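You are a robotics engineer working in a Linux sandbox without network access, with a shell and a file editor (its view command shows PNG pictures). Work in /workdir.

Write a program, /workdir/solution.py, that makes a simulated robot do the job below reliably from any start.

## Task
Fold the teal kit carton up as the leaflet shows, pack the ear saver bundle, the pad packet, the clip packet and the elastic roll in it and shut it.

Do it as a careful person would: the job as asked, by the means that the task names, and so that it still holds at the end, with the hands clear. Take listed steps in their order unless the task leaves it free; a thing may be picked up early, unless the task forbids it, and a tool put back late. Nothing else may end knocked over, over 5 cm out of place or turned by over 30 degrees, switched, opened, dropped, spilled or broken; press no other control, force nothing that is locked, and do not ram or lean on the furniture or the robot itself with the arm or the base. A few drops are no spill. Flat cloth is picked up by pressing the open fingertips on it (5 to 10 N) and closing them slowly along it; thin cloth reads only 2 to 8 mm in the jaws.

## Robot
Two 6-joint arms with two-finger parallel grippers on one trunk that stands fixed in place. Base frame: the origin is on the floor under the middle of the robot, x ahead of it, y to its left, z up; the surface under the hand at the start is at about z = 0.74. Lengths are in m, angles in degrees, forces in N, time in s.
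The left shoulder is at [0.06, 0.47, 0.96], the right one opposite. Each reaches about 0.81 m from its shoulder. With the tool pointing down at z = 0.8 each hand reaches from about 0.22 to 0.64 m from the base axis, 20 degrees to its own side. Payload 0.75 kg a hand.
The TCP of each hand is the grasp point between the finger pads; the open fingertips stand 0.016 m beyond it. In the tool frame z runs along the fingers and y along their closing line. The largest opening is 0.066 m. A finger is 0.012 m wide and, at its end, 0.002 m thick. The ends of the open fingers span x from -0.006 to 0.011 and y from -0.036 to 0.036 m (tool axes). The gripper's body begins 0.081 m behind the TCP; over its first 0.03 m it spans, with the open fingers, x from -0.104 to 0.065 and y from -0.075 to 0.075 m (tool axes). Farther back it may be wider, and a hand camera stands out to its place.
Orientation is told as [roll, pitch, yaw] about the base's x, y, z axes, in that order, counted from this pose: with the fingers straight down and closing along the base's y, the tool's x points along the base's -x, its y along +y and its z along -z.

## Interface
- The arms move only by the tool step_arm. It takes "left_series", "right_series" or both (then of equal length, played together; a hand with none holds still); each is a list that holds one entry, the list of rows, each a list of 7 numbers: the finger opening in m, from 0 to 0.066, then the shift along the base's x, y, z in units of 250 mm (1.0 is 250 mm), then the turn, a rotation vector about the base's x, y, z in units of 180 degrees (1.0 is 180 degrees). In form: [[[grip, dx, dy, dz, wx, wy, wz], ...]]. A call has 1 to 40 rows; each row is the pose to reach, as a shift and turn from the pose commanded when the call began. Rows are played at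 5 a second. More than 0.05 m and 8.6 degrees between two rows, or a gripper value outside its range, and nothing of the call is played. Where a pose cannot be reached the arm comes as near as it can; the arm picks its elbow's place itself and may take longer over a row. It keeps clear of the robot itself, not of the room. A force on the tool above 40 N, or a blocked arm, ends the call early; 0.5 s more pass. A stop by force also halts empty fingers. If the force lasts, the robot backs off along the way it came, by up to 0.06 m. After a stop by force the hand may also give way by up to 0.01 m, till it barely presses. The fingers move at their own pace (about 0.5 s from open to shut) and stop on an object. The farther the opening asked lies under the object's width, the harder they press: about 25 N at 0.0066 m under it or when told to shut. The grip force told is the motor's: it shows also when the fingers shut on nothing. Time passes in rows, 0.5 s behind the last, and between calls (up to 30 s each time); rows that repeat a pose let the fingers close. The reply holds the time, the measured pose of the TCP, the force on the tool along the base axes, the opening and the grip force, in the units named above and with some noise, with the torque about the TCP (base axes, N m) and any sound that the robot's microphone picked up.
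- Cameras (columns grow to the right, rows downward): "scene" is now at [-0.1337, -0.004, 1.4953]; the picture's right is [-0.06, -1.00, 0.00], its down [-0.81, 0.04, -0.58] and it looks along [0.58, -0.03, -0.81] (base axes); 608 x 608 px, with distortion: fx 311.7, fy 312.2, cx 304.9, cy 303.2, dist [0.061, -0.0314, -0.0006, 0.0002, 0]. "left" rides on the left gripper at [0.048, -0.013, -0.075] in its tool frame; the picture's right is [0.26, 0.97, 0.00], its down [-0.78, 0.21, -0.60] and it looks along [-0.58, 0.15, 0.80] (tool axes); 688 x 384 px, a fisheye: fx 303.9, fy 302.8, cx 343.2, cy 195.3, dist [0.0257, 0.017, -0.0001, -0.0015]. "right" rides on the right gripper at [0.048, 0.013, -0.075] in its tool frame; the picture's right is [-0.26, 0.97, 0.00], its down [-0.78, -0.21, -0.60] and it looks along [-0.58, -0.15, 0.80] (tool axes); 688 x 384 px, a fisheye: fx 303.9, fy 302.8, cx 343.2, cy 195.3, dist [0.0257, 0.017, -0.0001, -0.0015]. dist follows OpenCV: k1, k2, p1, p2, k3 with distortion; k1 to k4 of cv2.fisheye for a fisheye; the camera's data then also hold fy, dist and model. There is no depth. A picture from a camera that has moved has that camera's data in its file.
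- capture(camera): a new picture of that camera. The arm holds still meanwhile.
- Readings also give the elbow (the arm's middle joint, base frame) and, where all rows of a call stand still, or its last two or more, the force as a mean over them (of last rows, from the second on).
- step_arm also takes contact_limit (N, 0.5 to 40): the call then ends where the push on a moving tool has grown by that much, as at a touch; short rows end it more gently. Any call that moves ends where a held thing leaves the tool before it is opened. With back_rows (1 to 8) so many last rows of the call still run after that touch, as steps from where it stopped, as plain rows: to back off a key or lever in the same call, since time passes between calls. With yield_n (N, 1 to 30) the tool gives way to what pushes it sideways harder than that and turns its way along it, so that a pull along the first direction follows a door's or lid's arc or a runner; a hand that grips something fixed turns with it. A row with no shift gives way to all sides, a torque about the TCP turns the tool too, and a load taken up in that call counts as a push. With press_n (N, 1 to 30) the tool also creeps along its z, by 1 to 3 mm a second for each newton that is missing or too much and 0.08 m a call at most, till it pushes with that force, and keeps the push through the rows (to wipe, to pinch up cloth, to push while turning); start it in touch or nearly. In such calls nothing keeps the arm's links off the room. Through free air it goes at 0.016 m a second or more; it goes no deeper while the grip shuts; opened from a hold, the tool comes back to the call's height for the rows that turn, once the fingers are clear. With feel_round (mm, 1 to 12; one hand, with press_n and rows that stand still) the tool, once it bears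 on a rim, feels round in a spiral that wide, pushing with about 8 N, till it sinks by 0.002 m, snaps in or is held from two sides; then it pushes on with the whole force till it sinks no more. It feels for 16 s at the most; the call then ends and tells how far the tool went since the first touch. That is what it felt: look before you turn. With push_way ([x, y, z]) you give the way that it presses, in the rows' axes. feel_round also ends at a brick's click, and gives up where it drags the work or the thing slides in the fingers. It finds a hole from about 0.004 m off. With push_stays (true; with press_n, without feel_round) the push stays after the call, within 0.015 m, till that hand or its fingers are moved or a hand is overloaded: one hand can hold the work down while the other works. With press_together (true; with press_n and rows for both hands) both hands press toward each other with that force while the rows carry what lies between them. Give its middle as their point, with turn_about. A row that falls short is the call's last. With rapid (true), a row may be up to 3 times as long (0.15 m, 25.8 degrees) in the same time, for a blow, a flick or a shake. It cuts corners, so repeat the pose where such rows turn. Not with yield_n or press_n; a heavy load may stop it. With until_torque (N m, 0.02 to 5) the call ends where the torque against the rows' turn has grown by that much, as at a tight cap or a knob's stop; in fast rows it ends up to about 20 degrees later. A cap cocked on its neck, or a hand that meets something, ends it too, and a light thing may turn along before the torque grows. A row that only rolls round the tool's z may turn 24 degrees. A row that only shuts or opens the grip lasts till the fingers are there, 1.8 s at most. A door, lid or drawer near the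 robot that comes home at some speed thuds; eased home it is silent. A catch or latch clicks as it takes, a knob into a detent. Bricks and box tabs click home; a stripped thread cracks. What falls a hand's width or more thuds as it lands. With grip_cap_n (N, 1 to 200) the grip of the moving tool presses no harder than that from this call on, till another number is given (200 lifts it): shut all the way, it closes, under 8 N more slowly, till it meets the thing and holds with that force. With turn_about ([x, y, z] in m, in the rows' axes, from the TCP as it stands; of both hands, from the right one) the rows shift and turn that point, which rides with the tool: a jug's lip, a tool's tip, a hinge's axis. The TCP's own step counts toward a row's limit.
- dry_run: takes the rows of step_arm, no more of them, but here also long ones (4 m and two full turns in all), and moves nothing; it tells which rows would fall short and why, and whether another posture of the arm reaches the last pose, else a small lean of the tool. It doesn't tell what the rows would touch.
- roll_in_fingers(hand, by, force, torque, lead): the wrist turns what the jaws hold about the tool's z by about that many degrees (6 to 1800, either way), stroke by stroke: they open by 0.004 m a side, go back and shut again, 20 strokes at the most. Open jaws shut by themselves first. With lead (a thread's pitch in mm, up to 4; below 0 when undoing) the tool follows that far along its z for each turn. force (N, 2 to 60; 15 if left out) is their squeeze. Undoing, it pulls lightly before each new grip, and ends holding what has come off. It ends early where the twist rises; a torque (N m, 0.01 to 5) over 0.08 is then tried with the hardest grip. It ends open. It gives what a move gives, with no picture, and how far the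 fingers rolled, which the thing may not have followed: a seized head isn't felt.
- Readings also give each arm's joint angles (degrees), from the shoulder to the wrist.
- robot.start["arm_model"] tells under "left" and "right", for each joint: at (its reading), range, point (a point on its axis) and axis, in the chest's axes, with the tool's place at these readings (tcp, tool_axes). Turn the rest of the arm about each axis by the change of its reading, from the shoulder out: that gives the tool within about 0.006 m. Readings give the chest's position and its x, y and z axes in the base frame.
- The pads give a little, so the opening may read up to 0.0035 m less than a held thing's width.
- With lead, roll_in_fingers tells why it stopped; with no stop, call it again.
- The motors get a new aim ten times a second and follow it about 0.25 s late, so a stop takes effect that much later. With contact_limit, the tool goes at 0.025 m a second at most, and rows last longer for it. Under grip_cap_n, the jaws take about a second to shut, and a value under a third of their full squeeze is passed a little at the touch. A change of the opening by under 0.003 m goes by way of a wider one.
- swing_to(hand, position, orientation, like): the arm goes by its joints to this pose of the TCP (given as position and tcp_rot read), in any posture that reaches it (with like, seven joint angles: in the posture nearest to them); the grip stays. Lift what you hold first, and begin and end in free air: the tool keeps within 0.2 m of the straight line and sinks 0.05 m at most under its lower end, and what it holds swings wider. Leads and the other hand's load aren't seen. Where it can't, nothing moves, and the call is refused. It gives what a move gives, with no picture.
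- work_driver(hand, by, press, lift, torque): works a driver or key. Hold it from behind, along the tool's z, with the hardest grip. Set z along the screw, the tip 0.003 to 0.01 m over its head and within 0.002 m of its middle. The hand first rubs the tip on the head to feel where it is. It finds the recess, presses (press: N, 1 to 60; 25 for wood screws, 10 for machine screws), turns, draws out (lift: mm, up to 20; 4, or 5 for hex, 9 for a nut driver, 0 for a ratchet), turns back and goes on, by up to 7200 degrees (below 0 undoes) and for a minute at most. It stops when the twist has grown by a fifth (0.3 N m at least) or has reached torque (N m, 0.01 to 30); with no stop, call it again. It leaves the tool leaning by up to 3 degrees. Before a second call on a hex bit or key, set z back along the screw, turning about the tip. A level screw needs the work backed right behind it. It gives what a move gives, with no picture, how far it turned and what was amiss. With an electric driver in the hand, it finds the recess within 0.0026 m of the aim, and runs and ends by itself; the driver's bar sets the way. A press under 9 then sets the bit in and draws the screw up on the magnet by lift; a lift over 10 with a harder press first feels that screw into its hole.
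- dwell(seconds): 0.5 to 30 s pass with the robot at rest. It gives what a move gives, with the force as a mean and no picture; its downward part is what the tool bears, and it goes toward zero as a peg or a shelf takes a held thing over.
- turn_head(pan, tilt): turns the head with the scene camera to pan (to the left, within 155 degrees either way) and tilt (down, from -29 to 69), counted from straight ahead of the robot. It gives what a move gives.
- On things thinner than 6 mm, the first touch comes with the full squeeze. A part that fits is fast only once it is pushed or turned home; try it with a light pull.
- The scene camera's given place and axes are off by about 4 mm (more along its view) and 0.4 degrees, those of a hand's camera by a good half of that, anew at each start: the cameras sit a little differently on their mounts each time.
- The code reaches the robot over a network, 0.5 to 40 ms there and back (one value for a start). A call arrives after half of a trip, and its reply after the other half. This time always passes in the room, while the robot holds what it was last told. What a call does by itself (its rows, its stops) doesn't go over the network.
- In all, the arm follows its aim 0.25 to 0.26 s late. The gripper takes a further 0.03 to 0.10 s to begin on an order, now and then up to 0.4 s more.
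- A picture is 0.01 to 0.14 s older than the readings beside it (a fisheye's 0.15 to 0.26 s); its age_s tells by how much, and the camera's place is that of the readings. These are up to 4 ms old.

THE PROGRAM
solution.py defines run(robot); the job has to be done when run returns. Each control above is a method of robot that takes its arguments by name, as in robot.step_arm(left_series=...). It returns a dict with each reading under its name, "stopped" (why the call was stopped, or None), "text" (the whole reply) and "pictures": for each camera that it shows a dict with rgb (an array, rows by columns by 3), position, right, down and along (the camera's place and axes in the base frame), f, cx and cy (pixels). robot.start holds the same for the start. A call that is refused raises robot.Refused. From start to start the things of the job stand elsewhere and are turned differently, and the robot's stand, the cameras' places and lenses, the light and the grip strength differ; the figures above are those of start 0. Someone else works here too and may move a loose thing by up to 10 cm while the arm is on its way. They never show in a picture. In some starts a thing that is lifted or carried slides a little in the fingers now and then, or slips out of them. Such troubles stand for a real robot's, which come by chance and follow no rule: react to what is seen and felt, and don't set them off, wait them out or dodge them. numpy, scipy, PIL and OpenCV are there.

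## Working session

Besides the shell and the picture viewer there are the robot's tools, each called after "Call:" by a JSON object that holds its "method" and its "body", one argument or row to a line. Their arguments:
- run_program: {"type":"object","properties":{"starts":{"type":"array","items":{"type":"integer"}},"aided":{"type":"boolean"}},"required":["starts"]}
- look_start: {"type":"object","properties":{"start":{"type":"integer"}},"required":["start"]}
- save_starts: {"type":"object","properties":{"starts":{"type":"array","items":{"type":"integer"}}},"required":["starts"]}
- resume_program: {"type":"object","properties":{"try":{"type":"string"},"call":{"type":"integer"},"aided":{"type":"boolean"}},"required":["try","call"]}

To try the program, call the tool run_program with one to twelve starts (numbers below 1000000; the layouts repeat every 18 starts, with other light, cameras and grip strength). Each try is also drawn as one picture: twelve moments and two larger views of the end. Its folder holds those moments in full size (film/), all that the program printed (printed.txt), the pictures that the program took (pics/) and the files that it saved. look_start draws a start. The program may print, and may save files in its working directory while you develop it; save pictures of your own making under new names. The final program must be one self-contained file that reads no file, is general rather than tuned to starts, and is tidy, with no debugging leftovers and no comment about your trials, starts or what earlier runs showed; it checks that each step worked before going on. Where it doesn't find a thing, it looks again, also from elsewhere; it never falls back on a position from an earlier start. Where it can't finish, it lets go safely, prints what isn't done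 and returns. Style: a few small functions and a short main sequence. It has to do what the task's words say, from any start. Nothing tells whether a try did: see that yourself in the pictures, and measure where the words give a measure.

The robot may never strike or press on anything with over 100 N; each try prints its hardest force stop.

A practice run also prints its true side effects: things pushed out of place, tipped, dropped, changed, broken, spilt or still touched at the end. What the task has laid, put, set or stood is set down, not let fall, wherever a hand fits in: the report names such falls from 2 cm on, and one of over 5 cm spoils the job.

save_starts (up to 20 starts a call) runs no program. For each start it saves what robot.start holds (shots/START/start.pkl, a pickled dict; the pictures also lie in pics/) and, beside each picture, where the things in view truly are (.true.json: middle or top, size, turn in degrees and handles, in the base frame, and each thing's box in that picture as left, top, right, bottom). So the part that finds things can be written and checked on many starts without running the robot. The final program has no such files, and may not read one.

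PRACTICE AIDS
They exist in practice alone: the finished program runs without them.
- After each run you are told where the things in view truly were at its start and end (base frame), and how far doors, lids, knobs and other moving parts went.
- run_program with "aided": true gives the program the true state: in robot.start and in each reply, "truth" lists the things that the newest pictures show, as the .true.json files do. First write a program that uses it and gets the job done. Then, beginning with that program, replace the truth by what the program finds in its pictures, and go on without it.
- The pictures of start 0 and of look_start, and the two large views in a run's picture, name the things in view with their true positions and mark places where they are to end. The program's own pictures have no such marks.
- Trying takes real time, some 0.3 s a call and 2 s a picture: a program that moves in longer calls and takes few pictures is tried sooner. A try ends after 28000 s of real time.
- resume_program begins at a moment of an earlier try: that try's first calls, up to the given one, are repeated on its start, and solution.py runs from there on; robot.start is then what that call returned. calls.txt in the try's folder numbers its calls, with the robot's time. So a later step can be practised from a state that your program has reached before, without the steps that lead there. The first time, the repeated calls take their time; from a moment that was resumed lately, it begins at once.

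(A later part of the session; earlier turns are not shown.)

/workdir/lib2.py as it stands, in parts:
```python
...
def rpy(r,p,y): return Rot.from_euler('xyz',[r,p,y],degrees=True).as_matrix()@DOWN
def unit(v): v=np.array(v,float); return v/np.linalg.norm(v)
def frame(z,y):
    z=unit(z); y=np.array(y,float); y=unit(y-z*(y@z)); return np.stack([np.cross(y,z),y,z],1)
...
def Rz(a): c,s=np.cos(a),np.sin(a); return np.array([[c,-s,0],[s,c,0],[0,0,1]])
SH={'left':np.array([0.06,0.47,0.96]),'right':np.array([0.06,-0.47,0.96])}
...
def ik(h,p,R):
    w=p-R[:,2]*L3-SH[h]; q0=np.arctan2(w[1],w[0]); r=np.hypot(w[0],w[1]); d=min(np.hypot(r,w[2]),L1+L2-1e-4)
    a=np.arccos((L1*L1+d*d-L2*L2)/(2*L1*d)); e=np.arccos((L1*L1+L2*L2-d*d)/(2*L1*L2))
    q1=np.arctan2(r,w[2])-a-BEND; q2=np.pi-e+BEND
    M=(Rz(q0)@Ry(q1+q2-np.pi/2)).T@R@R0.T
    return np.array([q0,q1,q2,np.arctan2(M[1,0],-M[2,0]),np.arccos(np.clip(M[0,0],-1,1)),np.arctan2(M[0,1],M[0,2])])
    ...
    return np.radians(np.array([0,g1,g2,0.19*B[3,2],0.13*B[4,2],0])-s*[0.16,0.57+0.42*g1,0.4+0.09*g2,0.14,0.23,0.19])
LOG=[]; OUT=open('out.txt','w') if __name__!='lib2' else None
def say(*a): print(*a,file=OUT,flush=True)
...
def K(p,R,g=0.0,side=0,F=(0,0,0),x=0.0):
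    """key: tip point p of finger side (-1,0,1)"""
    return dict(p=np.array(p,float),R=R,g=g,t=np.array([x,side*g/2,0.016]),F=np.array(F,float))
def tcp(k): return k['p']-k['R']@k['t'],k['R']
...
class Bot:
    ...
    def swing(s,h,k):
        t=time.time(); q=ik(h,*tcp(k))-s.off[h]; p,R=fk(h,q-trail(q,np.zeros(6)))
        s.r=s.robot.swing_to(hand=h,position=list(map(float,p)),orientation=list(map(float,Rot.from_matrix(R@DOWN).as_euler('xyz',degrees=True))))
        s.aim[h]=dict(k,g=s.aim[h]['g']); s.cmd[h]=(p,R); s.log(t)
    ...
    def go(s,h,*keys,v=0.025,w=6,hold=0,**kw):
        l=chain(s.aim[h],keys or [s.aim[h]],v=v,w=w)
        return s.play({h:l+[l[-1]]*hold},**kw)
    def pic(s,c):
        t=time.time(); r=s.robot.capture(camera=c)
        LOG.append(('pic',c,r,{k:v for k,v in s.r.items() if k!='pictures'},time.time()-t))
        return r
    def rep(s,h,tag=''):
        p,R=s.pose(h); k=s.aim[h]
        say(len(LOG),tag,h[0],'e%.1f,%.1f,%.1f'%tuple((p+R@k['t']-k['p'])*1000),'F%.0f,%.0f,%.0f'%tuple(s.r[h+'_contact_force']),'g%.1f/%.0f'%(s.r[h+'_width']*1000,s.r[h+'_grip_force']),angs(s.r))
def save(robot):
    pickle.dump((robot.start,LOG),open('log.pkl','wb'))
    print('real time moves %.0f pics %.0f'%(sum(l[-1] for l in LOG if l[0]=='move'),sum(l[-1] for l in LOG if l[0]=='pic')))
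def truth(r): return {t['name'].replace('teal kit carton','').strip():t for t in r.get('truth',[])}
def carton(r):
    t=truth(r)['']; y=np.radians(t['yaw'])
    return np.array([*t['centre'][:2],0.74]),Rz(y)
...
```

View /workdir/pics/a.png

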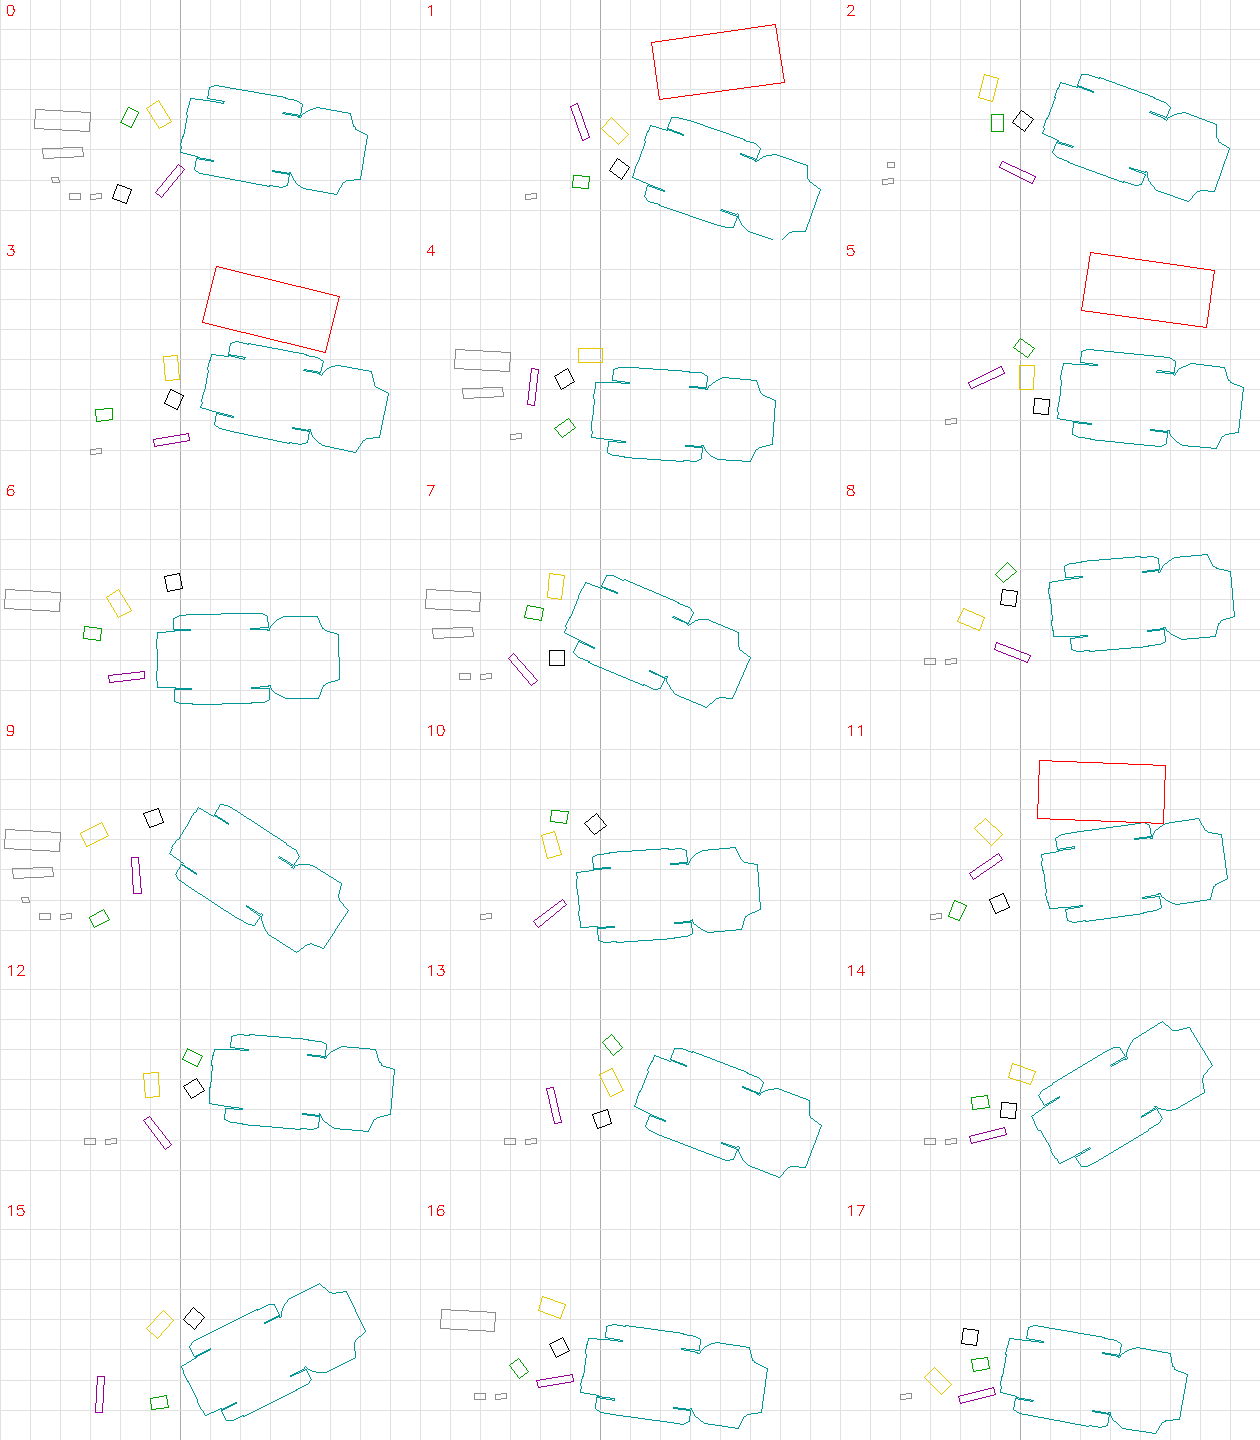

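```bash
cd /workdir; cat > e16.py <<'E'
OFF={'left':[0.84,-0.27,0.21,-1.79,1.38,1.02],'right':[1.4,0.0,0.1,-2.74,-0.84,0.5]}
def run(robot):
    try: main(robot)
    finally: save(robot)
def keyf(H,n,sx):
    def key(phi,d,dz=0,F=0,g=0.066,gc=None,I=0):
        c,s=np.cos(np.radians(phi)),np.sin(np.radians(phi))
        k=K(H-n*d+UP*dz,frame(n*s-UP*c,(n*c+UP*s)*sx),g,-sx,-UP*F-n*I)
        if gc is not None: k['g']=gc
        return k
    return key
def main(robot):
    b=Bot(robot,OFF); h='right'
    b.swing('right',K([0.34,-0.15,0.88],rpy(0,0,65)))
    b.pic('right'); b.r=robot.dwell(seconds=0.5)
    o,C=carton(b.r); key=keyf(o+C@[0.0965,0.02,0.003],C[:,0],1)
    b.go(h,key(0,0.04,0.07),key(0,0.04,0.004)); b.go(h,key(0,0.046,0.003),key(0,0.046,0,16),v=0.003); b.rep(h,'down')
    for a in (20,42): b.go(h,key(a,0.046,0,16),w=4); b.rep(h,'lean %d'%a)
    for g in (0.045,0.03,0.02,0.012,0.006):
        b.go(h,key(42,0.048,0,16,g,g-0.006),v=0.003,hold=2,grip_cap_n=200); b.rep(h,'close %g'%g)
        if b.r['stopped']: break
    b.pic('right')
    b.go(h,*[key(42,0.048,0,8,g) for g in (0.02,0.035,0.05,0.066)],key(0,0.042,0.003),key(0,0.04,0.08)); b.rep(h,'up')
    o,C=carton(b.r); key=keyf(o+C@[-0.0965,0.06,0.003],-C[:,0],-1); d=0.006
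    b.go(h,key(-3.2,d,0.08),key(-3.2,d,0.005))
    for i in range(3):
        b.go(h,key(-3.2,d,0,20),v=0.002,w=4)
        b.go(h,key(-3.2,d,0,20,0.058,0.045),grip_cap_n=9); b.rep(h,'pinch'); g=b.r['right_width']
        for a in (10,13,16,20,25,32,45):
            b.go(h,key(a,d,0,20,g,g-0.006),w=4,grip_cap_n=12); b.rep(h,'roll %d'%a)
            if b.r['right_grip_force']<3: break
            g=b.r['right_width']
        b.go(h,key(a/3,d,0,15,g,g-0.003)) if b.r['right_grip_force']>3 else 0
        b.go(h,key(a/3 if b.r['right_grip_force']>3 else a,d,0,15)); b.rep(h,'open')
        if a==45: break
    b.go(h,key(0,d,0.003),key(0,d,0.08)); b.rep(h,'up')
E
cat lib2.py e16.py > solution.py
```

```text
(no output)
```

Call:
{"method": "resume_program", "body": {
  "try": "020_start7",
  "call": 74,
  "aided": true
}}

```text
start 7: the program ran to its end; ended at 215 s after 32 calls; force stops 0; side effects: none; picture: runs/023_start7/film.png
truly, at the start (base frame, m): teal kit carton middle [0.392, -0.112, 0.741], turned 157.0 degrees; ear saver bundle middle [0.268, 0.258, 0.75], turned 41.0 degrees; teal kit carton inside top [0.392, -0.113, 0.743], turned 157.0 degrees; pad packet middle [0.545, 0.148, 0.751], turned -6.0 degrees; clip packet middle [0.456, 0.219, 0.751], turned -101.0 degrees; elastic roll middle [0.308, 0.144, 0.75], turned 180.0 degrees; teal kit carton right side middle [0.279, -0.064, 0.741], turned to 0.0 degrees (shut 90.0, open 0.0); teal kit carton right front ear middle [0.329, 0.054, 0.741], turned to -0.0 degrees (shut 90.0, open 0.0); shield visor middle [0.499, 0.49, 0.82], turned -93.0 degrees; wide pad middle [0.245, 0.38, 0.749], turned -85.0 degrees; teal kit carton front wall middle [0.442, 0.006, 0.741],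 turned to -0.0 degrees (shut 90.0, open 0.0); chin guard middle [0.391, 0.49, 0.747], turned -88.0 degrees; teal kit carton right back ear middle [0.229, -0.182, 0.741], turned to 0.0 degrees (shut 90.0, open 0.0); teal kit carton wall top middle [0.454, 0.034, 0.741], turned to -0.0 degrees (shut 90.0, open 0.0); wide pad middle [0.245, 0.45, 0.749], turned -88.0 degrees; teal kit carton inner wall middle [0.465, 0.061, 0.741], turned to 0.0 degrees (shut 90.0, open 0.0)
truly, at the end (base frame, m): teal kit carton middle [0.456, -0.143, 0.742], turned 151.0 degrees; ear saver bundle middle [0.268, 0.258, 0.75], turned 41.0 degrees; teal kit carton inside top [0.455, -0.145, 0.743], turned 151.0 degrees; pad packet middle [0.545, 0.148, 0.751], turned -6.0 degrees; clip packet middle [0.456, 0.219, 0.751], turned -101.0 degrees; elastic roll middle [0.308, 0.144, 0.75], turned 180.0 degrees; teal kit carton left side middle [0.562, -0.203, 0.75], turned to 18.9 degrees (shut 90.0, open 0.0); teal kit carton left back ear middle [0.499, -0.314, 0.75], turned to 0.6 degrees (shut 90.0, open 0.0); teal kit carton back wall middle [0.393, -0.255, 0.742], turned to -0.0 degrees (shut 90.0, open 0.0); leaflet middle [0.724, -0.236, 0.873], turned -106.0 degrees; teal kit carton left front ear middle [0.624, -0.092, 0.75], turned to 0.5 degrees (shut 90.0, open 0.0); teal kit carton left lid wing middle [0.43, -0.421, 0.742], turned to 0.8 degrees (shut 90.0, open 0.0); teal kit carton lid middle [0.333, -0.362, 0.741], turned to 0.0 degrees (shut 90.0, open 0.0); teal kit carton front wall middle [0.519, -0.032, 0.742], turned to 0.2 degrees (shut 90.0, open 0.0); teal kit carton right side middle [0.367, -0.093, 0.768], turned to 77.7 degrees (shut 90.0, open 0.0); teal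 kit carton right back ear middle [0.304, -0.204, 0.767], turned to -0.4 degrees (shut 90.0, open 0.0)
truly, parts that move: teal kit carton right side turns from 90 (shut) to 0 (open) degrees: 0 at the start, 0 to 138.5 on the way, 77.7 at the end; teal kit carton right front ear turns from 90 (shut) to 0 (open) degrees: -0 at the start, -5.5 to -0 on the way, -0.4 at the end; teal kit carton front wall turns from 90 (shut) to 0 (open) degrees: -0 at the start, -0 to 0.4 on the way, 0.2 at the end; teal kit carton right back ear turns from 90 (shut) to 0 (open) degrees: 0 at the start, -5.6 to 0 on the way, -0.4 at the end; teal kit carton wall top turns from 90 (shut) to 0 (open) degrees: -0 at the start, -0.1 to -0 on the way, -0.1 at the end; teal kit carton inner wall turns from 90 (shut) to 0 (open) degrees: 0 at the start, -0.1 to 0 on the way, -0.1 at the end; teal kit carton back wall turns from 90 (shut) to 0 (open) degrees: -0.2 at the start, -0.2 to 0.1 on the way, -0 at the end; teal kit carton left side turns from 90 (shut) to 0 (open) degrees: 1.2 at the start, 0.6 to 48.6 on the way, 18.9 at the end
real time moves 87 pics 4
```

```bash
cd /workdir; cat $(ls -d runs/*|tail -1)/out.txt
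```

```text
4 down r e-1.7,-1.9,0.2 F5,5,16 g65.8/0 rs=70.8 rbe=-0.8 ls=1.2 lbe=0.9 C425,-130,741/155/0
5 lean 20 r e-1.7,-1.7,0.8 F-2,-2,14 g65.0/0 rs=82.3 rbe=-0.8 ls=1.2 lbe=0.9 C425,-130,741/155/0
6 lean 42 r e-1.2,-1.7,1.0 F-2,-2,16 g63.8/0 rs=96.6 rbe=-0.8 ls=1.2 lbe=0.9 C425,-130,741/155/0
7 close 0.045 r e-9.2,0.0,-0.8 F-14,-6,16 g37.2/0 rs=116.7 rbe=-0.8 ls=1.2 lbe=0.9 C427,-131,741/155/0
8 close 0.03 r e-7.0,1.8,-0.4 F-8,-2,12 g22.1/0 rs=131.5 rbe=-0.8 ls=1.2 lbe=0.8 C434,-132,741/154/0
9 close 0.02 r e-9.4,3.4,2.3 F-16,-5,16 g16.3/6 rs=138.5 rbe=-5.6 rfe=-5.5 ls=1.2 lbe=0.8 C435,-132,741/154/0
10 close 0.012 r e-7.3,1.9,-0.2 F-1,2,14 g5.8/0 rs=128.4 ls=1.1 lbe=0.8 C455,-145,741/151/0
11 close 0.006 r e-8.1,3.1,1.3 F2,4,15 g2.2/29 rs=133.2 ls=1.1 lbe=0.8 C457,-145,741/151/0
13 up r e-0.2,1.0,0.1 F4,4,-1 g66.0/0 rs=78.1 ls=0.6 C463,-147,741/151/0
16 pinch r e0.6,-2.4,0.2 F-7,-3,13 g56.6/7 lbe=0.6 ls=0.6 llw=0.8 lfe=0.6 rs=78 C463,-148,741/151/0
17 roll 10 r e-0.7,-3.0,-0.2 F14,5,15 g55.7/11 lbe=0.6 ls=14.5 llw=0.8 lfe=0.6 rs=78 C462,-148,741/151/0
18 roll 13 r e-1.0,-3.4,0.1 F3,-2,13 g52.6/0 lbe=0.6 ls=1.5 llw=0.8 lfe=0.6 rs=77.9 C461,-147,741/151/0
19 open r e-3.1,-2.6,0.1 F-2,-2,13 g65.5/0 lbe=0.6 ls=1.5 lfe=0.6 llw=0.8 rs=77.9 C458,-146,741/151/0
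21 pinch r e-1.6,-2.8,0.0 F-8,-4,15 g51.6/8 lbe=0.6 ls=1.5 lfe=0.6 llw=0.8 rs=77.8 C459,-147,741/151/0
22 roll 10 r e0.4,-4.7,0.2 F14,5,14 g50.4/10 lbe=0.6 ls=14.4 lfe=0.6 llw=0.8 rs=77.8 C459,-146,741/151/0
23 roll 13 r e-0.3,-5.0,0.4 F10,3,14 g50.4/10 lbe=0.6 ls=17.3 lfe=0.6 llw=0.8 rs=77.8 C458,-146,741/150/0
24 roll 16 r e0.0,-4.9,0.4 F11,2,16 g50.4/10 ls=20.2 lbe=0.6 lfe=0.6 llw=0.8 rs=77.8 C458,-146,741/150/0
25 roll 20 r e-0.5,-5.0,0.6 F7,1,16 g50.2/10 ls=24.2 lbe=0.6 lfe=0.6 llw=0.8 rs=77.8 C458,-146,741/150/0
26 roll 25 r e-0.4,-4.9,1.1 F1,-3,15 g50.2/12 lbe=0.6 ls=29.1 lfe=0.6 llw=0.8 rs=77.8 C458,-146,741/150/0
27 roll 32 r e-0.5,-4.8,1.3 F-2,-6,18 g49.9/11 ls=35.9 lbe=0.6 lfe=0.6 llw=0.8 rs=77.8 C458,-146,741/150/0
28 roll 45 r e-0.4,-4.4,1.8 F2,0,20 g49.9/11 ls=48.6 lbe=0.6 lfe=0.6 llw=0.8 rs=77.8 C458,-146,741/150/0
30 open r e-4.9,-1.7,0.3 F-7,-2,13 g65.5/0 ls=18.9 lbe=0.6 llw=0.8 rs=77.8 C454,-144,741/151/0
31 up r e-1.2,-0.2,0.3 F-5,-1,-1 g65.8/0 ls=18.9 lbe=0.6 llw=0.8 rs=77.7 C456,-143,742/151/0
```

```bash
cd /workdir; tail -2 runs/023_start7/calls.txt; sed -n '1,11p' e16.py > head.py; cat > e17.py <<'E'
def steps(a,b): return np.linspace(a,b,max(2,int(abs(a-b)/0.004)+1))[1:]
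def main(robot):
    b=Bot(robot,OFF); h='right'
    b.swing('right',K([0.37,-0.15,0.88],rpy(0,0,61)))
    b.pic('scene'); b.pic('right'); b.r=robot.dwell(seconds=0.5)
    def flat(sx,y,d):
        o,C=carton(b.r); key=keyf(o+C@[0.0965*sx,y,0.003],C[:,0]*sx,sx)
        b.go(h,key(0,d-0.007,0.07),key(0,d-0.007,0.004)); b.go(h,key(0,d,0.003),key(0,d,0,16),key(42,d,0,16),v=0.003,w=5); b.rep(h,'lean')
        g0=0.066
        for g in (0.03,0.018,0.01,0.0):
            b.go(h,*[key(42,d,0,16,max(x,0.004),x) for x in steps(g0,g)],hold=2,grip_cap_n=200); b.rep(h,'close %g'%g); g0=g
            if b.r['stopped']: break
        b.go(h,*[key(42,d,0,8,g) for g in (0.012,0.024,0.038,0.052,0.066)],key(0,d,0.003),key(0,d-0.007,0.08)); b.rep(h,'up')
    flat(1,0.02,0.053)
    o,C=carton(b.r)
    def gr(o,C,g,dz=0): return K(o+C@[0.0965,0.06,0.007+dz],frame(-UP,C[:,0]),g)
    b.go(h,gr(o,C,0.05,0.06),gr(o,C,0.05)); b.go(h,gr(o,C,0),hold=3); b.rep(h,'grip')
    o,C=np.array([0.36,-0.13,0.74]),Rz(np.pi)
    b.go(h,gr(o,C,0),v=0.012,w=3); b.rep(h,'moved'); b.go(h,gr(o,C,0.05),hold=2); b.go(h,gr(o,C,0.05,0.07)); b.pic('scene'); b.r=robot.dwell(seconds=0.5); b.rep(h,'let go')
    o,C=carton(b.r); key=keyf(o+C@[-0.0965,0.06,0.003],-C[:,0],-1)
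    b.go(h,key(0,0.007,0.08),key(0,0.007,0.005))
    for d in (0.011,0.019,0.019):
        b.go(h,key(0,d,0.003),key(0,d,0,18),v=0.003)
        b.go(h,key(0,d,0,18,0.061,0.0),grip_cap_n=6); b.rep(h,'pinch'); g=b.r['right_width']
        for a in (15,30,45):
            b.go(h,key(a,d,0,18,g-0.004,0,2),w=4); b.rep(h,'roll %d'%a); g=b.r['right_width']
        b.go(h,key(a,d,0,18,g-0.004,0,2),grip_cap_n=14,hold=2); b.rep(h,'close'); g=b.r['right_width']
        b.go(h,key(25,d,0,10,g,g+0.004),*[key(25,d,0,6,x) for x in steps(g,0.066)[1::2]],key(0,d,0.003)); b.rep(h,'open')
        if g<0.02: break
    b.go(h,key(0,d,0.07))
    if g<0.02: flat(-1,0.06,0.043)
E
cat lib2.py head.py e17.py > solution.py
```

```text
105 212.6 s step_arm
106 215.2 s step_arm
```

Call:
{"method": "resume_program", "body": {
  "try": "023_start7",
  "call": 106,
  "aided": true
}}

```text
start 7: the program ran to its end; ended at 296 s after 42 calls; force stops 1, the hardest at 40 N; side effects: none; picture: runs/024_start7/film.png
truly, at the start (base frame, m): teal kit carton middle [0.392, -0.112, 0.741], turned 157.0 degrees; ear saver bundle middle [0.268, 0.258, 0.75], turned 41.0 degrees; teal kit carton inside top [0.392, -0.113, 0.743], turned 157.0 degrees; pad packet middle [0.545, 0.148, 0.751], turned -6.0 degrees; clip packet middle [0.456, 0.219, 0.751], turned -101.0 degrees; elastic roll middle [0.308, 0.144, 0.75], turned 180.0 degrees; teal kit carton right side middle [0.279, -0.064, 0.741], turned to 0.0 degrees (shut 90.0, open 0.0); teal kit carton right front ear middle [0.329, 0.054, 0.741], turned to -0.0 degrees (shut 90.0, open 0.0); shield visor middle [0.499, 0.49, 0.82], turned -93.0 degrees; wide pad middle [0.245, 0.38, 0.749], turned -85.0 degrees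; teal kit carton front wall middle [0.442, 0.006, 0.741], turned to -0.0 degrees (shut 90.0, open 0.0); chin guard middle [0.391, 0.49, 0.747], turned -88.0 degrees; teal kit carton right back ear middle [0.229, -0.182, 0.741], turned to 0.0 degrees (shut 90.0, open 0.0); teal kit carton wall top middle [0.454, 0.034, 0.741], turned to -0.0 degrees (shut 90.0, open 0.0); wide pad middle [0.245, 0.45, 0.749], turned -88.0 degrees; teal kit carton inner wall middle [0.465, 0.061, 0.741], turned to 0.0 degrees (shut 90.0, open 0.0)
truly, at the end (base frame, m): teal kit carton middle [0.342, -0.132, 0.742], turned 179.0 degrees; ear saver bundle middle [0.268, 0.258, 0.75], turned 41.0 degrees; teal kit carton inside top [0.342, -0.133, 0.743], turned 179.0 degrees; pad packet middle [0.545, 0.148, 0.751], turned -6.0 degrees; clip packet middle [0.456, 0.219, 0.751], turned -101.0 degrees; elastic roll middle [0.308, 0.144, 0.75], turned 180.0 degrees; teal kit carton left side middle [0.461, -0.133, 0.756], turned to 32.6 degrees (shut 90.0, open 0.0); teal kit carton left back ear middle [0.459, -0.261, 0.756], turned to 0.5 degrees (shut 90.0, open 0.0); teal kit carton back wall middle [0.34, -0.26, 0.742], turned to -0.0 degrees (shut 90.0, open 0.0); teal kit carton left front ear middle [0.462, -0.006, 0.756], turned to 0.8 degrees (shut 90.0, open 0.0); teal kit carton left lid wing middle [0.451, -0.388, 0.742], turned to 0.7 degrees (shut 90.0, open 0.0); teal kit carton front wall middle [0.344, -0.003, 0.742], turned to 0.3 degrees (shut 90.0, open 0.0); teal kit carton right side middle [0.242, -0.13, 0.768], turned to 83.1 degrees (shut 90.0, open 0.0); teal kit carton lid middle [0.338, -0.383, 0.741], turned to 0.0 degrees (shut 90.0, open 0.0); teal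 kit carton right back ear middle [0.238, -0.258, 0.768], turned to -4.4 degrees (shut 90.0, open 0.0); leaflet middle [0.728, -0.237, 0.873], turned -107.0 degrees
truly, parts that move: teal kit carton right side turns from 90 (shut) to 0 (open) degrees: 0 at the start, 0 to 144.1 on the way, 83.1 at the end; teal kit carton right front ear turns from 90 (shut) to 0 (open) degrees: -0 at the start, -17.3 to -0 on the way, -4.1 at the end; teal kit carton front wall turns from 90 (shut) to 0 (open) degrees: -0 at the start, -0 to 0.8 on the way, 0.3 at the end; teal kit carton right back ear turns from 90 (shut) to 0 (open) degrees: 0 at the start, -17.6 to 0 on the way, -4.4 at the end; teal kit carton wall top turns from 90 (shut) to 0 (open) degrees: -0 at the start, -0.2 to -0 on the way, -0.1 at the end; teal kit carton inner wall turns from 90 (shut) to 0 (open) degrees: 0 at the start, -0.1 to 0 on the way, -0.1 at the end; teal kit carton back wall turns from 90 (shut) to 0 (open) degrees: -0.2 at the start, -0.2 to 0.3 on the way, -0 at the end; teal kit carton left side turns from 90 (shut) to 0 (open) degrees: 1.2 at the start, 0.6 to 76.3 on the way, 32.6 at the end
real time moves 93 pics 4
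```

```bash
cd /workdir; cat $(ls -d runs/*|tail -1)/out.txt
```

```text
5 lean r e-1.6,-0.8,1.1 F-7,-4,15 g64.1/0 rs=102.6 ls=18.9 lbe=0.6 C456,-143,741/151/0
6 close 0.03 r e-7.0,2.6,2.0 F-5,-1,14 g29.3/5 rs=137.6 rbe=-4.3 rfe=-4.3 ls=18.9 lbe=0.6 C457,-144,741/151/0
7 close 0.018 r e-6.5,5.1,3.1 F4,5,14 g20.2/7 rs=143.2 rbe=-14.6 rfe=-14.4 fw=0.7 ls=18.9 lbe=0.6 C466,-148,741/149/0
8 close 0.01 r e-8.2,7.4,7.0 F-19,-5,20 g13.2/9 rs=144.1 rbe=-17.6 rfe=-17.3 fw=0.8 ls=18.9 lbe=0.6 C470,-151,741/148/0
STOP stopped in row 3 (right hand): the force on the tool passed its limit at 40 N (the readings are from after the stop); the commanded pose is now the measured one
10 close 0 r e-4.5,1.1,-3.6 F-12,-4,-1 g1.9/29 rs=133.3 rbe=-4.5 rfe=-4.2 fw=0.8 ls=19.5 lbe=0.6 C478,-153,743/149/1
11 up r e1.0,0.1,-0.2 F10,9,-1 g66.0/0 rs=83.8 rbe=-4.5 rfe=-4.1 ls=20.8 C479,-154,741/150/0
13 grip r e-0.3,0.3,-0.1 F-2,-3,0 g1.9/30 rs=89.3 rbe=-4.4 rfe=-4.1 ls=20.8 C478,-154,742/150/0
14 moved r e0.6,-0.8,-0.2 F-1,-1,1 g1.9/29 rs=89.5 rbe=-4.4 rfe=-4.1 ls=20.8 C361,-131,742/180/0
17 let go r e-0.4,-0.8,-0.2 F-1,-2,-2 g50.2/0 rs=83.9 rbe=-4.4 rfe=-4.1 ls=20.8 C361,-131,741/180/0
20 pinch r e-0.4,-0.5,0.3 F12,8,14 g58.1/5 ls=20.8 lfe=1.1 llw=0.8 rs=83.8 rbe=-4.4 C361,-131,741/180/0
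21 roll 15 r e-0.9,-2.1,0.8 F8,3,15 g56.2/5 ls=38.9 lfe=1.1 llw=0.8 rs=83.7 rbe=-4.4 C359,-132,741/179/0
22 roll 30 r e-0.4,-2.3,1.2 F3,-2,15 g52.1/4 ls=56.1 lfe=1.1 llw=0.8 rs=83.7 rbe=-4.4 C358,-132,741/179/0
23 roll 45 r e1.4,-1.5,2.5 F8,1,16 g48.7/5 ls=71.8 lfe=1.1 llw=0.7 rs=83.7 rbe=-4.4 C358,-132,741/179/0
24 close r e1.6,-1.8,2.8 F5,-2,16 g45.1/14 ls=66.1 lfe=1 llw=0.7 rs=83.4 rbe=-4.4 C351,-132,741/179/0
25 open r e-0.5,0.8,0.9 F-3,-1,-2 g66.0/0 ls=27.9 lfe=1 llw=0.7 rs=83.4 rbe=-4.4 C349,-132,741/180/0
27 pinch r e-2.1,-0.8,0.1 F0,1,15 g51.8/2 ls=27.9 lfe=0.9 llw=0.7 rs=83.4 rbe=-4.4 C350,-132,741/180/0
28 roll 15 r e-0.9,-2.9,0.2 F4,1,14 g44.6/4 ls=46.1 lfe=0.9 llw=0.7 rs=83.3 rbe=-4.4 C344,-133,741/179/0
29 roll 30 r e0.7,-3.0,1.8 F4,1,16 g42.0/6 ls=61.2 lfe=0.9 llw=0.7 rs=83.2 rbe=-4.4 C342,-133,741/179/0
30 roll 45 r e0.9,-2.3,3.4 F4,-1,17 g41.8/5 ls=76 lfe=0.9 llw=0.7 rs=83.2 rbe=-4.4 C342,-133,741/179/0
31 close r e1.0,-2.2,3.5 F3,-2,19 g41.3/13 ls=76.3 lfe=0.9 llw=0.7 rs=83.2 rbe=-4.4 C342,-133,741/179/0
32 open r e-0.8,0.6,0.2 F-5,-3,-2 g66.0/0 ls=30.7 lfe=0.9 llw=0.7 rs=83.2 rbe=-4.4 C341,-132,742/180/0
34 pinch r e-3.4,-0.3,0.1 F-7,-2,14 g52.8/2 ls=30.8 lfe=0.8 llw=0.7 rs=83.2 rbe=-4.4 C343,-132,741/179/0
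35 roll 15 r e-1.2,-1.5,-0.0 F9,5,14 g43.4/5 ls=44.8 lfe=0.8 llw=0.7 rs=83.2 rbe=-4.4 C344,-132,741/179/0
36 roll 30 r e0.2,-2.5,2.0 F7,4,16 g42.7/5 ls=60.6 lfe=0.8 llw=0.7 rs=83.2 rbe=-4.4 C341,-132,741/179/0
37 roll 45 r e-0.1,-1.6,3.2 F1,-1,20 g42.0/5 ls=75.5 lfe=0.8 llw=0.7 rs=83.2 rbe=-4.4 C341,-132,741/179/0
38 close r e0.1,-1.5,3.5 F0,-5,18 g41.5/13 ls=75.8 lfe=0.8 llw=0.7 rs=83.2 rbe=-4.4 C341,-132,741/179/0
39 open r e-0.5,-0.7,1.2 F-10,-6,-0 g65.8/0 ls=32.6 lfe=0.8 llw=0.7 rs=83.1 rbe=-4.4 C342,-132,742/179/0
```

```bash
cd /workdir; cat > dry.py <<'E'
"""python3 dry.py x y yaw : plays solution.py's main on ideal arms and reports limits and clearances per call"""
import sys,numpy as np
from scipy.spatial import cKDTree
G={'__name__':'lib2'}; exec(open('solution.py').read(),G); globals().update({k:v for k,v in G.items() if k!='__name__'})
def box(x,y,z,s=0.012): return np.array(np.meshgrid(*[np.linspace(a,b,int(abs(b-a)/s)+2) for a,b in(x,y,z)])).reshape(3,-1).T
BODY=np.vstack([box((-.025,.025),(-.075,.075),(-.081,-.111)),box((-.104,0),(-.03,.03),(-.081,-.14)),box((0,.065),(-.03,.03),(-.07,-.11)),box((-.06,.025),(-.035,.035),(-.11,-.22))])
def fingers(g):
    return np.array([[sx*(0.006+0.35*min(u,0.06)),sy*(g/2+t*(0.002+0.3*u)),0.016-u] for u in np.arange(0,0.1,0.006) for sx in(-1,0,1) for sy in(-1,1) for t in(0,1)])
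def cloud(h,k):
    p,R=tcp(k); return p+fingers(k['g'])@R.T,p+BODY@R.T
x,y,yaw=map(float,sys.argv[1:4])
class FR:
    class Refused(Exception): pass
    def dwell(s,seconds): Dry.t+=seconds; return Dry.me.r
class T(dict):
    def __missing__(s,k): return {'now':float(sys.argv[4]) if len(sys.argv)>4 else 80}
G['truth']=lambda r:T({'':dict(centre=[x,y,.741],yaw=yaw,tilt=0)})
class Dry(Bot):
    t=0
    def __init__(s,robot,off):
        Dry.me=s; s.robot=robot; s.aim={'left':K([.3,.3,.97],rpy(0,0,0),.066),'right':K([.3,-.3,.97],rpy(0,0,0),.066)}; s.acc=[]
        s.r={'stopped':None,'left_width':.003,'right_width':.003,'left_grip_force':9,'right_grip_force':9,'text':''}
    def pose(s,h): return tcp(s.aim[h])
    def tip(s,h,side=0): return s.aim[h]['p']
    def swing(s,h,k): s.play({h:[dict(k,g=s.aim[h]['g'])]}); Dry.t+=2
    def pic(s,c): pass
    def play(s,paths,**kw):
        n=max(map(len,paths.values())); Dry.t+=n*.2+.9
        for i in range(n):
            for h,v in paths.items(): s.aim[h]=v[min(i,len(v)-1)]
            c={h:cloud(h,s.aim[h]) for h in SH}; hh=cKDTree(np.vstack(c['left'])).query(np.vstack(c['right']))[0].min()
            for h in paths:
                q=np.degrees(ik(h,*tcp(s.aim[h]))); A=np.vstack(c[h]); lo=A[(A[:,2]<0.84)&(A[:,2]>0.775)]
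                s.acc.append((h,[q[1],-q[2],abs(q[3]),q[4],-q[4],abs(q[5]),-(c[h][1][:,2].min()-.74)*1e3,-(lo[:,0].min() if len(lo) else .999)*1e3,A[:,0].max()*1e3,-hh*1e3]))
    def rep(s,h,tag=''):
        for h in SH:
            a=[v for k,v in s.acc if k==h]
            if a:
                m=np.max(a,0); bad=m>[66,-30,170,122,-8,172,-8,-185,560,-12]
                if bad.any() or '-v' in sys.argv: print('%3.0fs %-12s %s '%(Dry.t,tag,h[0])+' '.join('%s%s=%.0f'%('!'*int(b),n,abs(v) if i not in(6,) else -v) for i,(n,v,b) in enumerate(zip('sh el fr wp wpmin roll z xmin xmax hh'.split(),m,bad))))
        s.acc=[]
G['Bot']=Dry; G['say']=lambda*a:0; G['main'](FR()); Dry.me.rep('left','end'); print('time',round(Dry.t))
E
cat >> head.py <<'E'
def leanR(h,p,lean,az=None,y=None):
    a=unit((p-SH[h])*[1,1,0]) if az is None else unit(az); l=np.radians(lean); return frame(a*np.sin(l)-UP*np.cos(l),np.cross(UP,a) if y is None else y)
def look(b,*cams):
    for c in cams: b.pic(c)
    b.r=b.robot.dwell(seconds=0.5); return carton(b.r)
def lift(b,h,dz=0.08):
    k=b.aim[h]; b.go(h,dict(k,p=k['p']+UP*dz,F=np.zeros(3)))
def hold(b,h,P,R,F=20):
    b.go(h,K(P+UP*0.08,R),K(P+UP*0.006,R)); b.go(h,K(P,R,F=-UP*F),v=0.003); b.rep(h,'hold')
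def raise_wall(b,h,H,n,sx,first=True):
    key=keyf(H,n,sx); d=0.005
    b.go(h,key(-3.2,d,0.075),key(-3.2,d,0.005)); b.go(h,key(-3.2,d,0,18),v=0.002); g=0.058
    for i in range(9):
        b.go(h,key(-3.2,d,0,18,g,0),grip_cap_n=9); g=b.r[h+'_width']; b.rep(h,'pinch')
        H=H+n*((b.tip(h,-sx)-H)@n); key=keyf(H,n,sx); d=0
        if g<0.02: break
        top=9 if first and i==0 else 47; gc=g-0.006; g1=min(0.066,g+0.008)
        b.go(h,key(top,d,0,16,g,gc),w=6,hold=2,grip_cap_n=11); b.rep(h,'top')
        b.go(h,key(top/4,d,0,14,g,gc),key(top/4,d,0,14,g1),key(top/4,d,0,14,g1),key(-3.2,d,0,18,g1),w=6); b.rep(h,'open')
    b.go(h,key(0,0,0.001,4,0.003,0),hold=2,grip_cap_n=200); b.rep(h,'grip')
    b.go(h,key(46,0.002,0.003,2,0.003,0),hold=25); b.rep(h,'over')
    b.go(h,key(0,0,0.002,0,0.003,0)); b.rep(h,'back')
def ear(b,h,o,C,sx,sy,side,top=145):
    a=np.radians(side); n=C[:,0]*sx; w=n*np.cos(a)+UP*np.sin(a); m=UP*np.cos(a)-n*np.sin(a); H=o+C@[0.0965*sx,0.0983*sy,0.0015]+w*0.0515
    R=leanR(h,H,20 if np.linalg.norm((H-SH[h])[:2])>0.53 else 5)
    def key(t,dz=0): return K(H+0.038*(C[:,1]*sy*np.cos(np.radians(t))+m*np.sin(np.radians(t)))+R[:,2]*0.025+UP*dz,R)
    b.go(h,key(-38,0.05),key(-38)); b.go(h,*[key(t) for t in np.linspace(-20,top-24,9)],hold=10); b.rep(h,'ear')
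    b.go(h,*[key(t) for t in np.linspace(top-40,45,4)],key(45,0.05)); b.rep(h,'off')
E
cat > e18.py <<'E'
def main(robot):
    b=Bot(robot,OFF); h='right'
    b.swing('right',K([0.37,-0.2,0.88],rpy(0,0,89))); b.swing('left',K([0.3,0.15,0.88],rpy(0,0,-60)))
    o,C=look(b,'scene','right','left')
    raise_wall(b,h,o+C@[-0.0965,0.06,0.003],-C[:,0],-1,False)
    k=b.aim[h]; R=rpy(0,0,90); p=np.array([0.35+0.0965,-0.19,0.745])
    b.go(h,K(p,R,0),v=0.012,w=3); b.go(h,K(p,R,0.04),hold=1); lift(b,h); b.rep(h,'up')
    o,C=look(b,'scene','right','left'); T=truth(b.r)
    P=o+C@[0,-0.125,0.003]; hold(b,'left',P,leanR('left',P,15,C[:,1]))
    for sx,nm in ((-1,'left side'),(1,'right side')): ear(b,'right',o,C,sx,1,T[nm]['now'])
    lift(b,'left'); o,C=carton(b.r)
    P=o+C@[0,0.05,0.003]; hold(b,'right',P,leanR('right',P,28,-C[:,1]))
    for sx,nm in ((-1,'left side'),(1,'right side')): ear(b,'left',o,C,sx,-1,T[nm]['now'])
    b.go('left',K([0.35,0.1,0.86],rpy(0,0,-60))); look(b,'scene','right','left'); b.rep('left')
E
cat lib2.py head.py e18.py > solution.py; python3 dry.py .35 -.13 180 80 -v
```

```text
 12s pinch        l sh=15 el=103 fr=0 wp=62 wpmin=62 roll=7 z=226 xmin=999 xmax=378 hh=141
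 12s pinch        r sh=47 el=75 fr=2 wp=69 wpmin=59 roll=58 z=85 xmin=417 xmax=556 hh=144
 14s grip         r sh=44 el=81 fr=1 wp=56 wpmin=51 roll=56 z=87 xmin=413 xmax=541 hh=175
 21s over         r sh=38 el=93 fr=100 wp=44 wpmin=25 roll=53 z=21 xmin=294 xmax=508 hh=164
 24s back         r sh=41 el=88 fr=88 wp=51 wpmin=25 roll=54 z=32 xmin=302 xmax=518 hh=164
 28s up           r sh=41 el=85 fr=0 wp=62 wpmin=52 roll=54 z=91 xmin=397 xmax=522 hh=159
 33s hold         l sh=47 el=75 fr=12 wp=60 wpmin=44 roll=43 z=69 xmin=275 xmax=425 hh=37
 42s ear          r sh=35 el=86 fr=1 wp=61 wpmin=41 roll=49 z=103 xmin=381 !xmax=577 hh=56
 44s off          r sh=30 el=103 fr=0 wp=49 wpmin=41 roll=4 z=112 xmin=381 xmax=528 hh=67
 52s ear          r sh=19 el=109 fr=1 wp=46 wpmin=22 roll=9 z=103 !xmin=182 xmax=503 hh=37
 54s off          r sh=16 el=128 fr=1 wp=38 wpmin=28 roll=9 z=112 xmin=235 xmax=365 hh=46
 61s hold         l sh=46 el=75 fr=12 wp=54 wpmin=46 roll=42 z=85 xmin=320 xmax=425 hh=80
 61s hold         r sh=29 el=121 fr=61 wp=36 wpmin=27 roll=112 z=48 xmin=268 xmax=425 hh=54
 69s ear          l sh=58 el=51 fr=10 wp=55 wpmin=44 roll=35 z=83 xmin=344 xmax=547 hh=37
 71s off          l sh=55 el=56 fr=2 wp=50 wpmin=44 roll=4 z=92 xmin=344 xmax=498 hh=47
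 79s ear          l sh=43 el=71 fr=3 wp=47 wpmin=26 roll=7 z=83 !xmin=164 xmax=473 hh=28
 81s off          l sh=41 el=83 fr=3 wp=37 wpmin=30 roll=7 z=92 xmin=215 xmax=352 hh=35
 84s              l sh=29 el=85 fr=2 wp=66 wpmin=42 roll=8 z=153 xmin=277 xmax=428 hh=96
time 84
```

```bash
cd /workdir; sed -i 's/0.35+0.0965/0.372+0.0965/; s/lift(b,.left.); o,C/b.go("left",K([0.35,0.06,0.86],rpy(0,0,-60))); o,C/' e18.py; cat lib2.py head.py e18.py > solution.py; python3 dry.py .372 -.13 180 80; tail -1 runs/024_start7/calls.txt
```

```text
 12s pinch        r sh=50 el=68 fr=2 wp=72 wpmin=62 roll=59 z=85 xmin=419 !xmax=578 hh=144
 14s grip         r sh=47 el=75 fr=1 wp=59 wpmin=54 roll=58 z=87 xmin=435 !xmax=563 hh=185
 42s ear          r sh=38 el=80 fr=1 wp=64 wpmin=43 roll=51 z=103 xmin=403 !xmax=600 hh=55
 70s ear          l sh=62 el=43 fr=2 wp=69 wpmin=47 roll=5 z=83 xmin=365 !xmax=570 hh=36
 80s ear          l sh=45 el=66 fr=3 wp=50 wpmin=27 roll=7 z=83 !xmin=183 xmax=496 hh=28
time 85
148 295.5 s step_arm
```

Call:
{"method": "resume_program", "body": {
  "try": "024_start7",
  "call": 148,
  "aided": true
}}

```text
start 7: the program ran to its end; ended at 417 s after 57 calls; force stops 2, the hardest at 40 N; side effects: none; picture: runs/025_start7/film.png
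truly, at the start (base frame, m): teal kit carton middle [0.392, -0.112, 0.741], turned 157.0 degrees; ear saver bundle middle [0.268, 0.258, 0.75], turned 41.0 degrees; teal kit carton inside top [0.392, -0.113, 0.743], turned 157.0 degrees; pad packet middle [0.545, 0.148, 0.751], turned -6.0 degrees; clip packet middle [0.456, 0.219, 0.751], turned -101.0 degrees; elastic roll middle [0.308, 0.144, 0.75], turned 180.0 degrees; teal kit carton right side middle [0.279, -0.064, 0.741], turned to 0.0 degrees (shut 90.0, open 0.0); teal kit carton right front ear middle [0.329, 0.054, 0.741], turned to -0.0 degrees (shut 90.0, open 0.0); shield visor middle [0.499, 0.49, 0.82], turned -93.0 degrees; wide pad middle [0.245, 0.38, 0.749], turned -85.0 degrees; teal kit carton front wall middle [0.442, 0.006, 0.741], turned to -0.0 degrees (shut 90.0, open 0.0); chin guard middle [0.391, 0.49, 0.747], turned -88.0 degrees; teal kit carton right back ear middle [0.229, -0.182, 0.741], turned to 0.0 degrees (shut 90.0, open 0.0); teal kit carton wall top middle [0.454, 0.034, 0.741], turned to -0.0 degrees (shut 90.0, open 0.0); wide pad middle [0.245, 0.45, 0.749], turned -88.0 degrees; teal kit carton inner wall middle [0.465, 0.061, 0.741], turned to 0.0 degrees (shut 90.0, open 0.0)
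truly, at the end (base frame, m): teal kit carton middle [0.417, -0.14, 0.741], turned 179.0 degrees; ear saver bundle middle [0.268, 0.258, 0.75], turned 41.0 degrees; teal kit carton inside top [0.417, -0.142, 0.743], turned 179.0 degrees; pad packet middle [0.545, 0.148, 0.751], turned -6.0 degrees; clip packet middle [0.456, 0.219, 0.751], turned -101.0 degrees; elastic roll middle [0.308, 0.144, 0.75], turned 180.0 degrees; teal kit carton back wall middle [0.414, -0.269, 0.741], turned to -0.0 degrees (shut 90.0, open 0.0); teal kit carton right side middle [0.317, -0.138, 0.768], turned to 83.9 degrees (shut 90.0, open 0.0); teal kit carton right back ear middle [0.316, -0.266, 0.768], turned to 2.7 degrees (shut 90.0, open 0.0); teal kit carton left back ear middle [0.497, -0.247, 0.778], turned to 75.8 degrees (shut 90.0, open 0.0); teal kit carton left side middle [0.525, -0.142, 0.766], turned to 65.0 degrees (shut 90.0, open 0.0); teal kit carton inner wall middle [0.42, 0.047, 0.742], turned to 0.4 degrees (shut 90.0, open 0.0); teal kit carton right front ear middle [0.32, -0.011, 0.768], turned to 0.9 degrees (shut 90.0, open 0.0); teal kit carton wall top middle [0.42, 0.018, 0.742], turned to 1.0 degrees (shut 90.0, open 0.0); teal kit carton front wall middle [0.419, -0.012, 0.742], turned to 0.1 degrees (shut 90.0, open 0.0); teal kit carton left front ear middle [0.5, -0.038, 0.778], turned to 77.8 degrees (shut 90.0, open 0.0)
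truly, parts that move: teal kit carton right side turns from 90 (shut) to 0 (open) degrees: 0 at the start, 0 to 144.1 on the way, 83.9 at the end; teal kit carton right front ear turns from 90 (shut) to 0 (open) degrees: -0 at the start, -17.3 to 0.9 on the way, 0.9 at the end; teal kit carton front wall turns from 90 (shut) to 0 (open) degrees: -0 at the start, -0.1 to 0.8 on the way, 0.1 at the end; teal kit carton right back ear turns from 90 (shut) to 0 (open) degrees: 0 at the start, -17.6 to 3.4 on the way, 2.7 at the end; teal kit carton wall top turns from 90 (shut) to 0 (open) degrees: -0 at the start, -0.2 to 1 on the way, 1 at the end; teal kit carton inner wall turns from 90 (shut) to 0 (open) degrees: 0 at the start, -0.1 to 0.4 on the way, 0.4 at the end; teal kit carton left side turns from 90 (shut) to 0 (open) degrees: 18.9 at the start, 18.9 to 127.8 on the way, 65 at the end; teal kit carton left back ear turns from 90 (shut) to 0 (open) degrees: 0.6 at the start, 0.1 to 137.7 on the way, 75.8 at the end
real time moves 179 pics 14
```

```bash
cd /workdir; cat $(ls -d runs/*|tail -1)/out.txt | sed -E 's/ [a-z]+=-?[01](\.[0-9])?\b//g'
```

```text
8 pinch r e-1.8,-1.7,0.2 F0,1,14 g48.2/2 ls=32.6 rfe=-4 C342,-132,741/179/0
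9 top r e-0.7,-0.3,-0.4 F4,2,13 g41.5/0 ls=81.5 rs=83.1 rbe=-4.4 rfe=-4 C343,-131,741/179/0
10 open r e-1.7,-1.1,0.5 F-4,-2,13 g55.7/0 ls=44 rfe=-4 C341,-132,741/179/0
11 pinch r e-2.9,-1.2,0.5 F-5,-2,16 g40.8/3 ls=43.9 rfe=-4 C343,-132,741/179/0
12 top r e-0.8,-0.3,-0.2 F2,-1,12 g34.3/0 ls=92.3 rs=83.1 rbe=-4.4 rfe=-4 C344,-132,741/179/0
13 open r e-2.2,-0.4,0.3 F-4,-3,14 g48.5/0 ls=48.5 rfe=-4 C341,-132,741/179/0
14 pinch r e-3.1,-0.2,0.4 F-5,-2,16 g36.0/2 ls=48.4 rfe=-4 rs=83.1 C343,-132,741/179/0
15 top r e-0.9,0.5,-0.1 F6,4,11 g29.5/0 ls=99.3 rs=83.1 rbe=-4.4 rfe=-4 C344,-132,741/179/0
16 open r e-2.3,-0.6,0.2 F-8,-4,14 g44.2/0 ls=52.9 rfe=-4 C341,-132,741/179/0
17 pinch r e-3.6,0.0,0.5 F-0,1,16 g30.0/3 ls=53.1 rfe=-4 rs=83 C343,-132,741/179/0
18 top r e-1.3,0.5,0.1 F1,1,14 g23.8/0 ls=107 rs=83 rbe=-4.4 C343,-132,741/179/0
19 open r e-2.5,-0.2,0.2 F5,2,15 g38.4/1 ls=57.5 rfe=-4 rs=83 C341,-133,741/179/0
20 pinch r e-4.2,0.0,0.3 F-1,0,18 g25.0/4 ls=59.3 rfe=-4 rs=83 C342,-133,741/179/0
21 top r e-1.1,0.8,0.0 F5,3,12 g18.7/0 ls=113.4 rs=83 rbe=-4.4 C342,-133,741/179/0
22 open r e-2.6,0.2,0.2 F-9,-4,12 g33.1/0 ls=61.7 rfe=-4 rs=83 C340,-133,741/179/0
23 pinch r e-4.4,0.1,0.1 F-2,1,15 g19.7/4 ls=66.4 rs=83 rfe=-4 C341,-133,741/179/0
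24 grip r e0.5,-1.9,-0.7 F3,1,1 g1.9/29 ls=89.2 rs=82.8 rbe=-4.3 C339,-134,741/178/0
25 over r e0.6,2.1,3.4 F1,-1,5 g2.2/29 ls=127.8 rs=82.8 rbe=-4.3 C336,-132,744/179/2
26 back r e-0.5,-0.5,0.6 F-5,-4,-2 g1.9/30 ls=89.9 rs=82.8 rbe=-4.3 C337,-136,742/179/0
29 up r e0.3,0.2,-0.2 F-0,-1,-2 g39.8/0 ls=74.2 rfe=-4 rs=82.8 rbe=-4.3 C370,-134,741/180/0
34 hold l e0.3,0.6,2.8 F5,-7,17 g0.0/22 ls=74.1 rfe=-4 rs=82.8 C370,-134,741/180/0
36 ear r e1.1,-1.9,3.3 F-6,-5,-0 g0.0/23 lbe=137.7 ls=73.8 rfe=-4 rs=82.8 C370,-134,741/180/0
37 off r e-0.3,-0.3,-0.2 F1,0,-2 g0.0/23 lbe=76.3 rfe=-4 ls=69.5 rs=82.8 C370,-134,741/180/0
39 ear r e-0.6,-2.3,0.2 F-6,-8,1 g0.0/22 rs=112.3 rfe=-3.9 ls=69.5 lbe=76.2 C383,-132,742/-176/0
40 off r e0.1,-0.3,0.3 F3,2,-1 g0.0/23 rbe=3.4 rfe=-3.9 rs=83.9 ls=69.5 C383,-132,742/-176/0
43 hold r e0.3,-0.2,4.3 F0,-1,22 g0.0/22 lbe=76 rs=83.7 rbe=3.4 ls=69.5 rfe=-3.9 C378,-120,741/-174/0
45 ear l e0.7,-1.0,8.6 F-15,17,1 g0.0/23 lfe=141.4 ls=65.2 lbe=76 rs=83.7 rbe=3.4 C378,-120,741/-174/0
46 off l e-0.9,-0.9,-0.4 F5,-8,-0 g0.0/22 lfe=78 lbe=76 rs=83.7 rbe=3.4 ls=65 C378,-120,741/-174/0
STOP stopped in row 9 (left hand): the force on the tool passed its limit at 40 N (the readings are from after the stop); the commanded pose is now the measured one
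49 ear l e0.1,-0.0,-8.7 F7,-17,-8 g0.0/0 rs=88.4 lbe=75.9 rbe=2.7 ls=65 lfe=77.9 C407,-132,741/180/0
50 off l e-0.4,0.2,-0.6 F1,-4,-1 g0.0/0 rs=83.9 rbe=2.7 lbe=75.8 ls=65 lfe=77.8 C417,-140,741/179/0
54  l e0.6,1.4,-0.1 F-6,7,-4 g0.0/0 rs=83.9 rbe=2.7 lbe=75.8 ls=65 lfe=77.8 C417,-140,741/179/0
```

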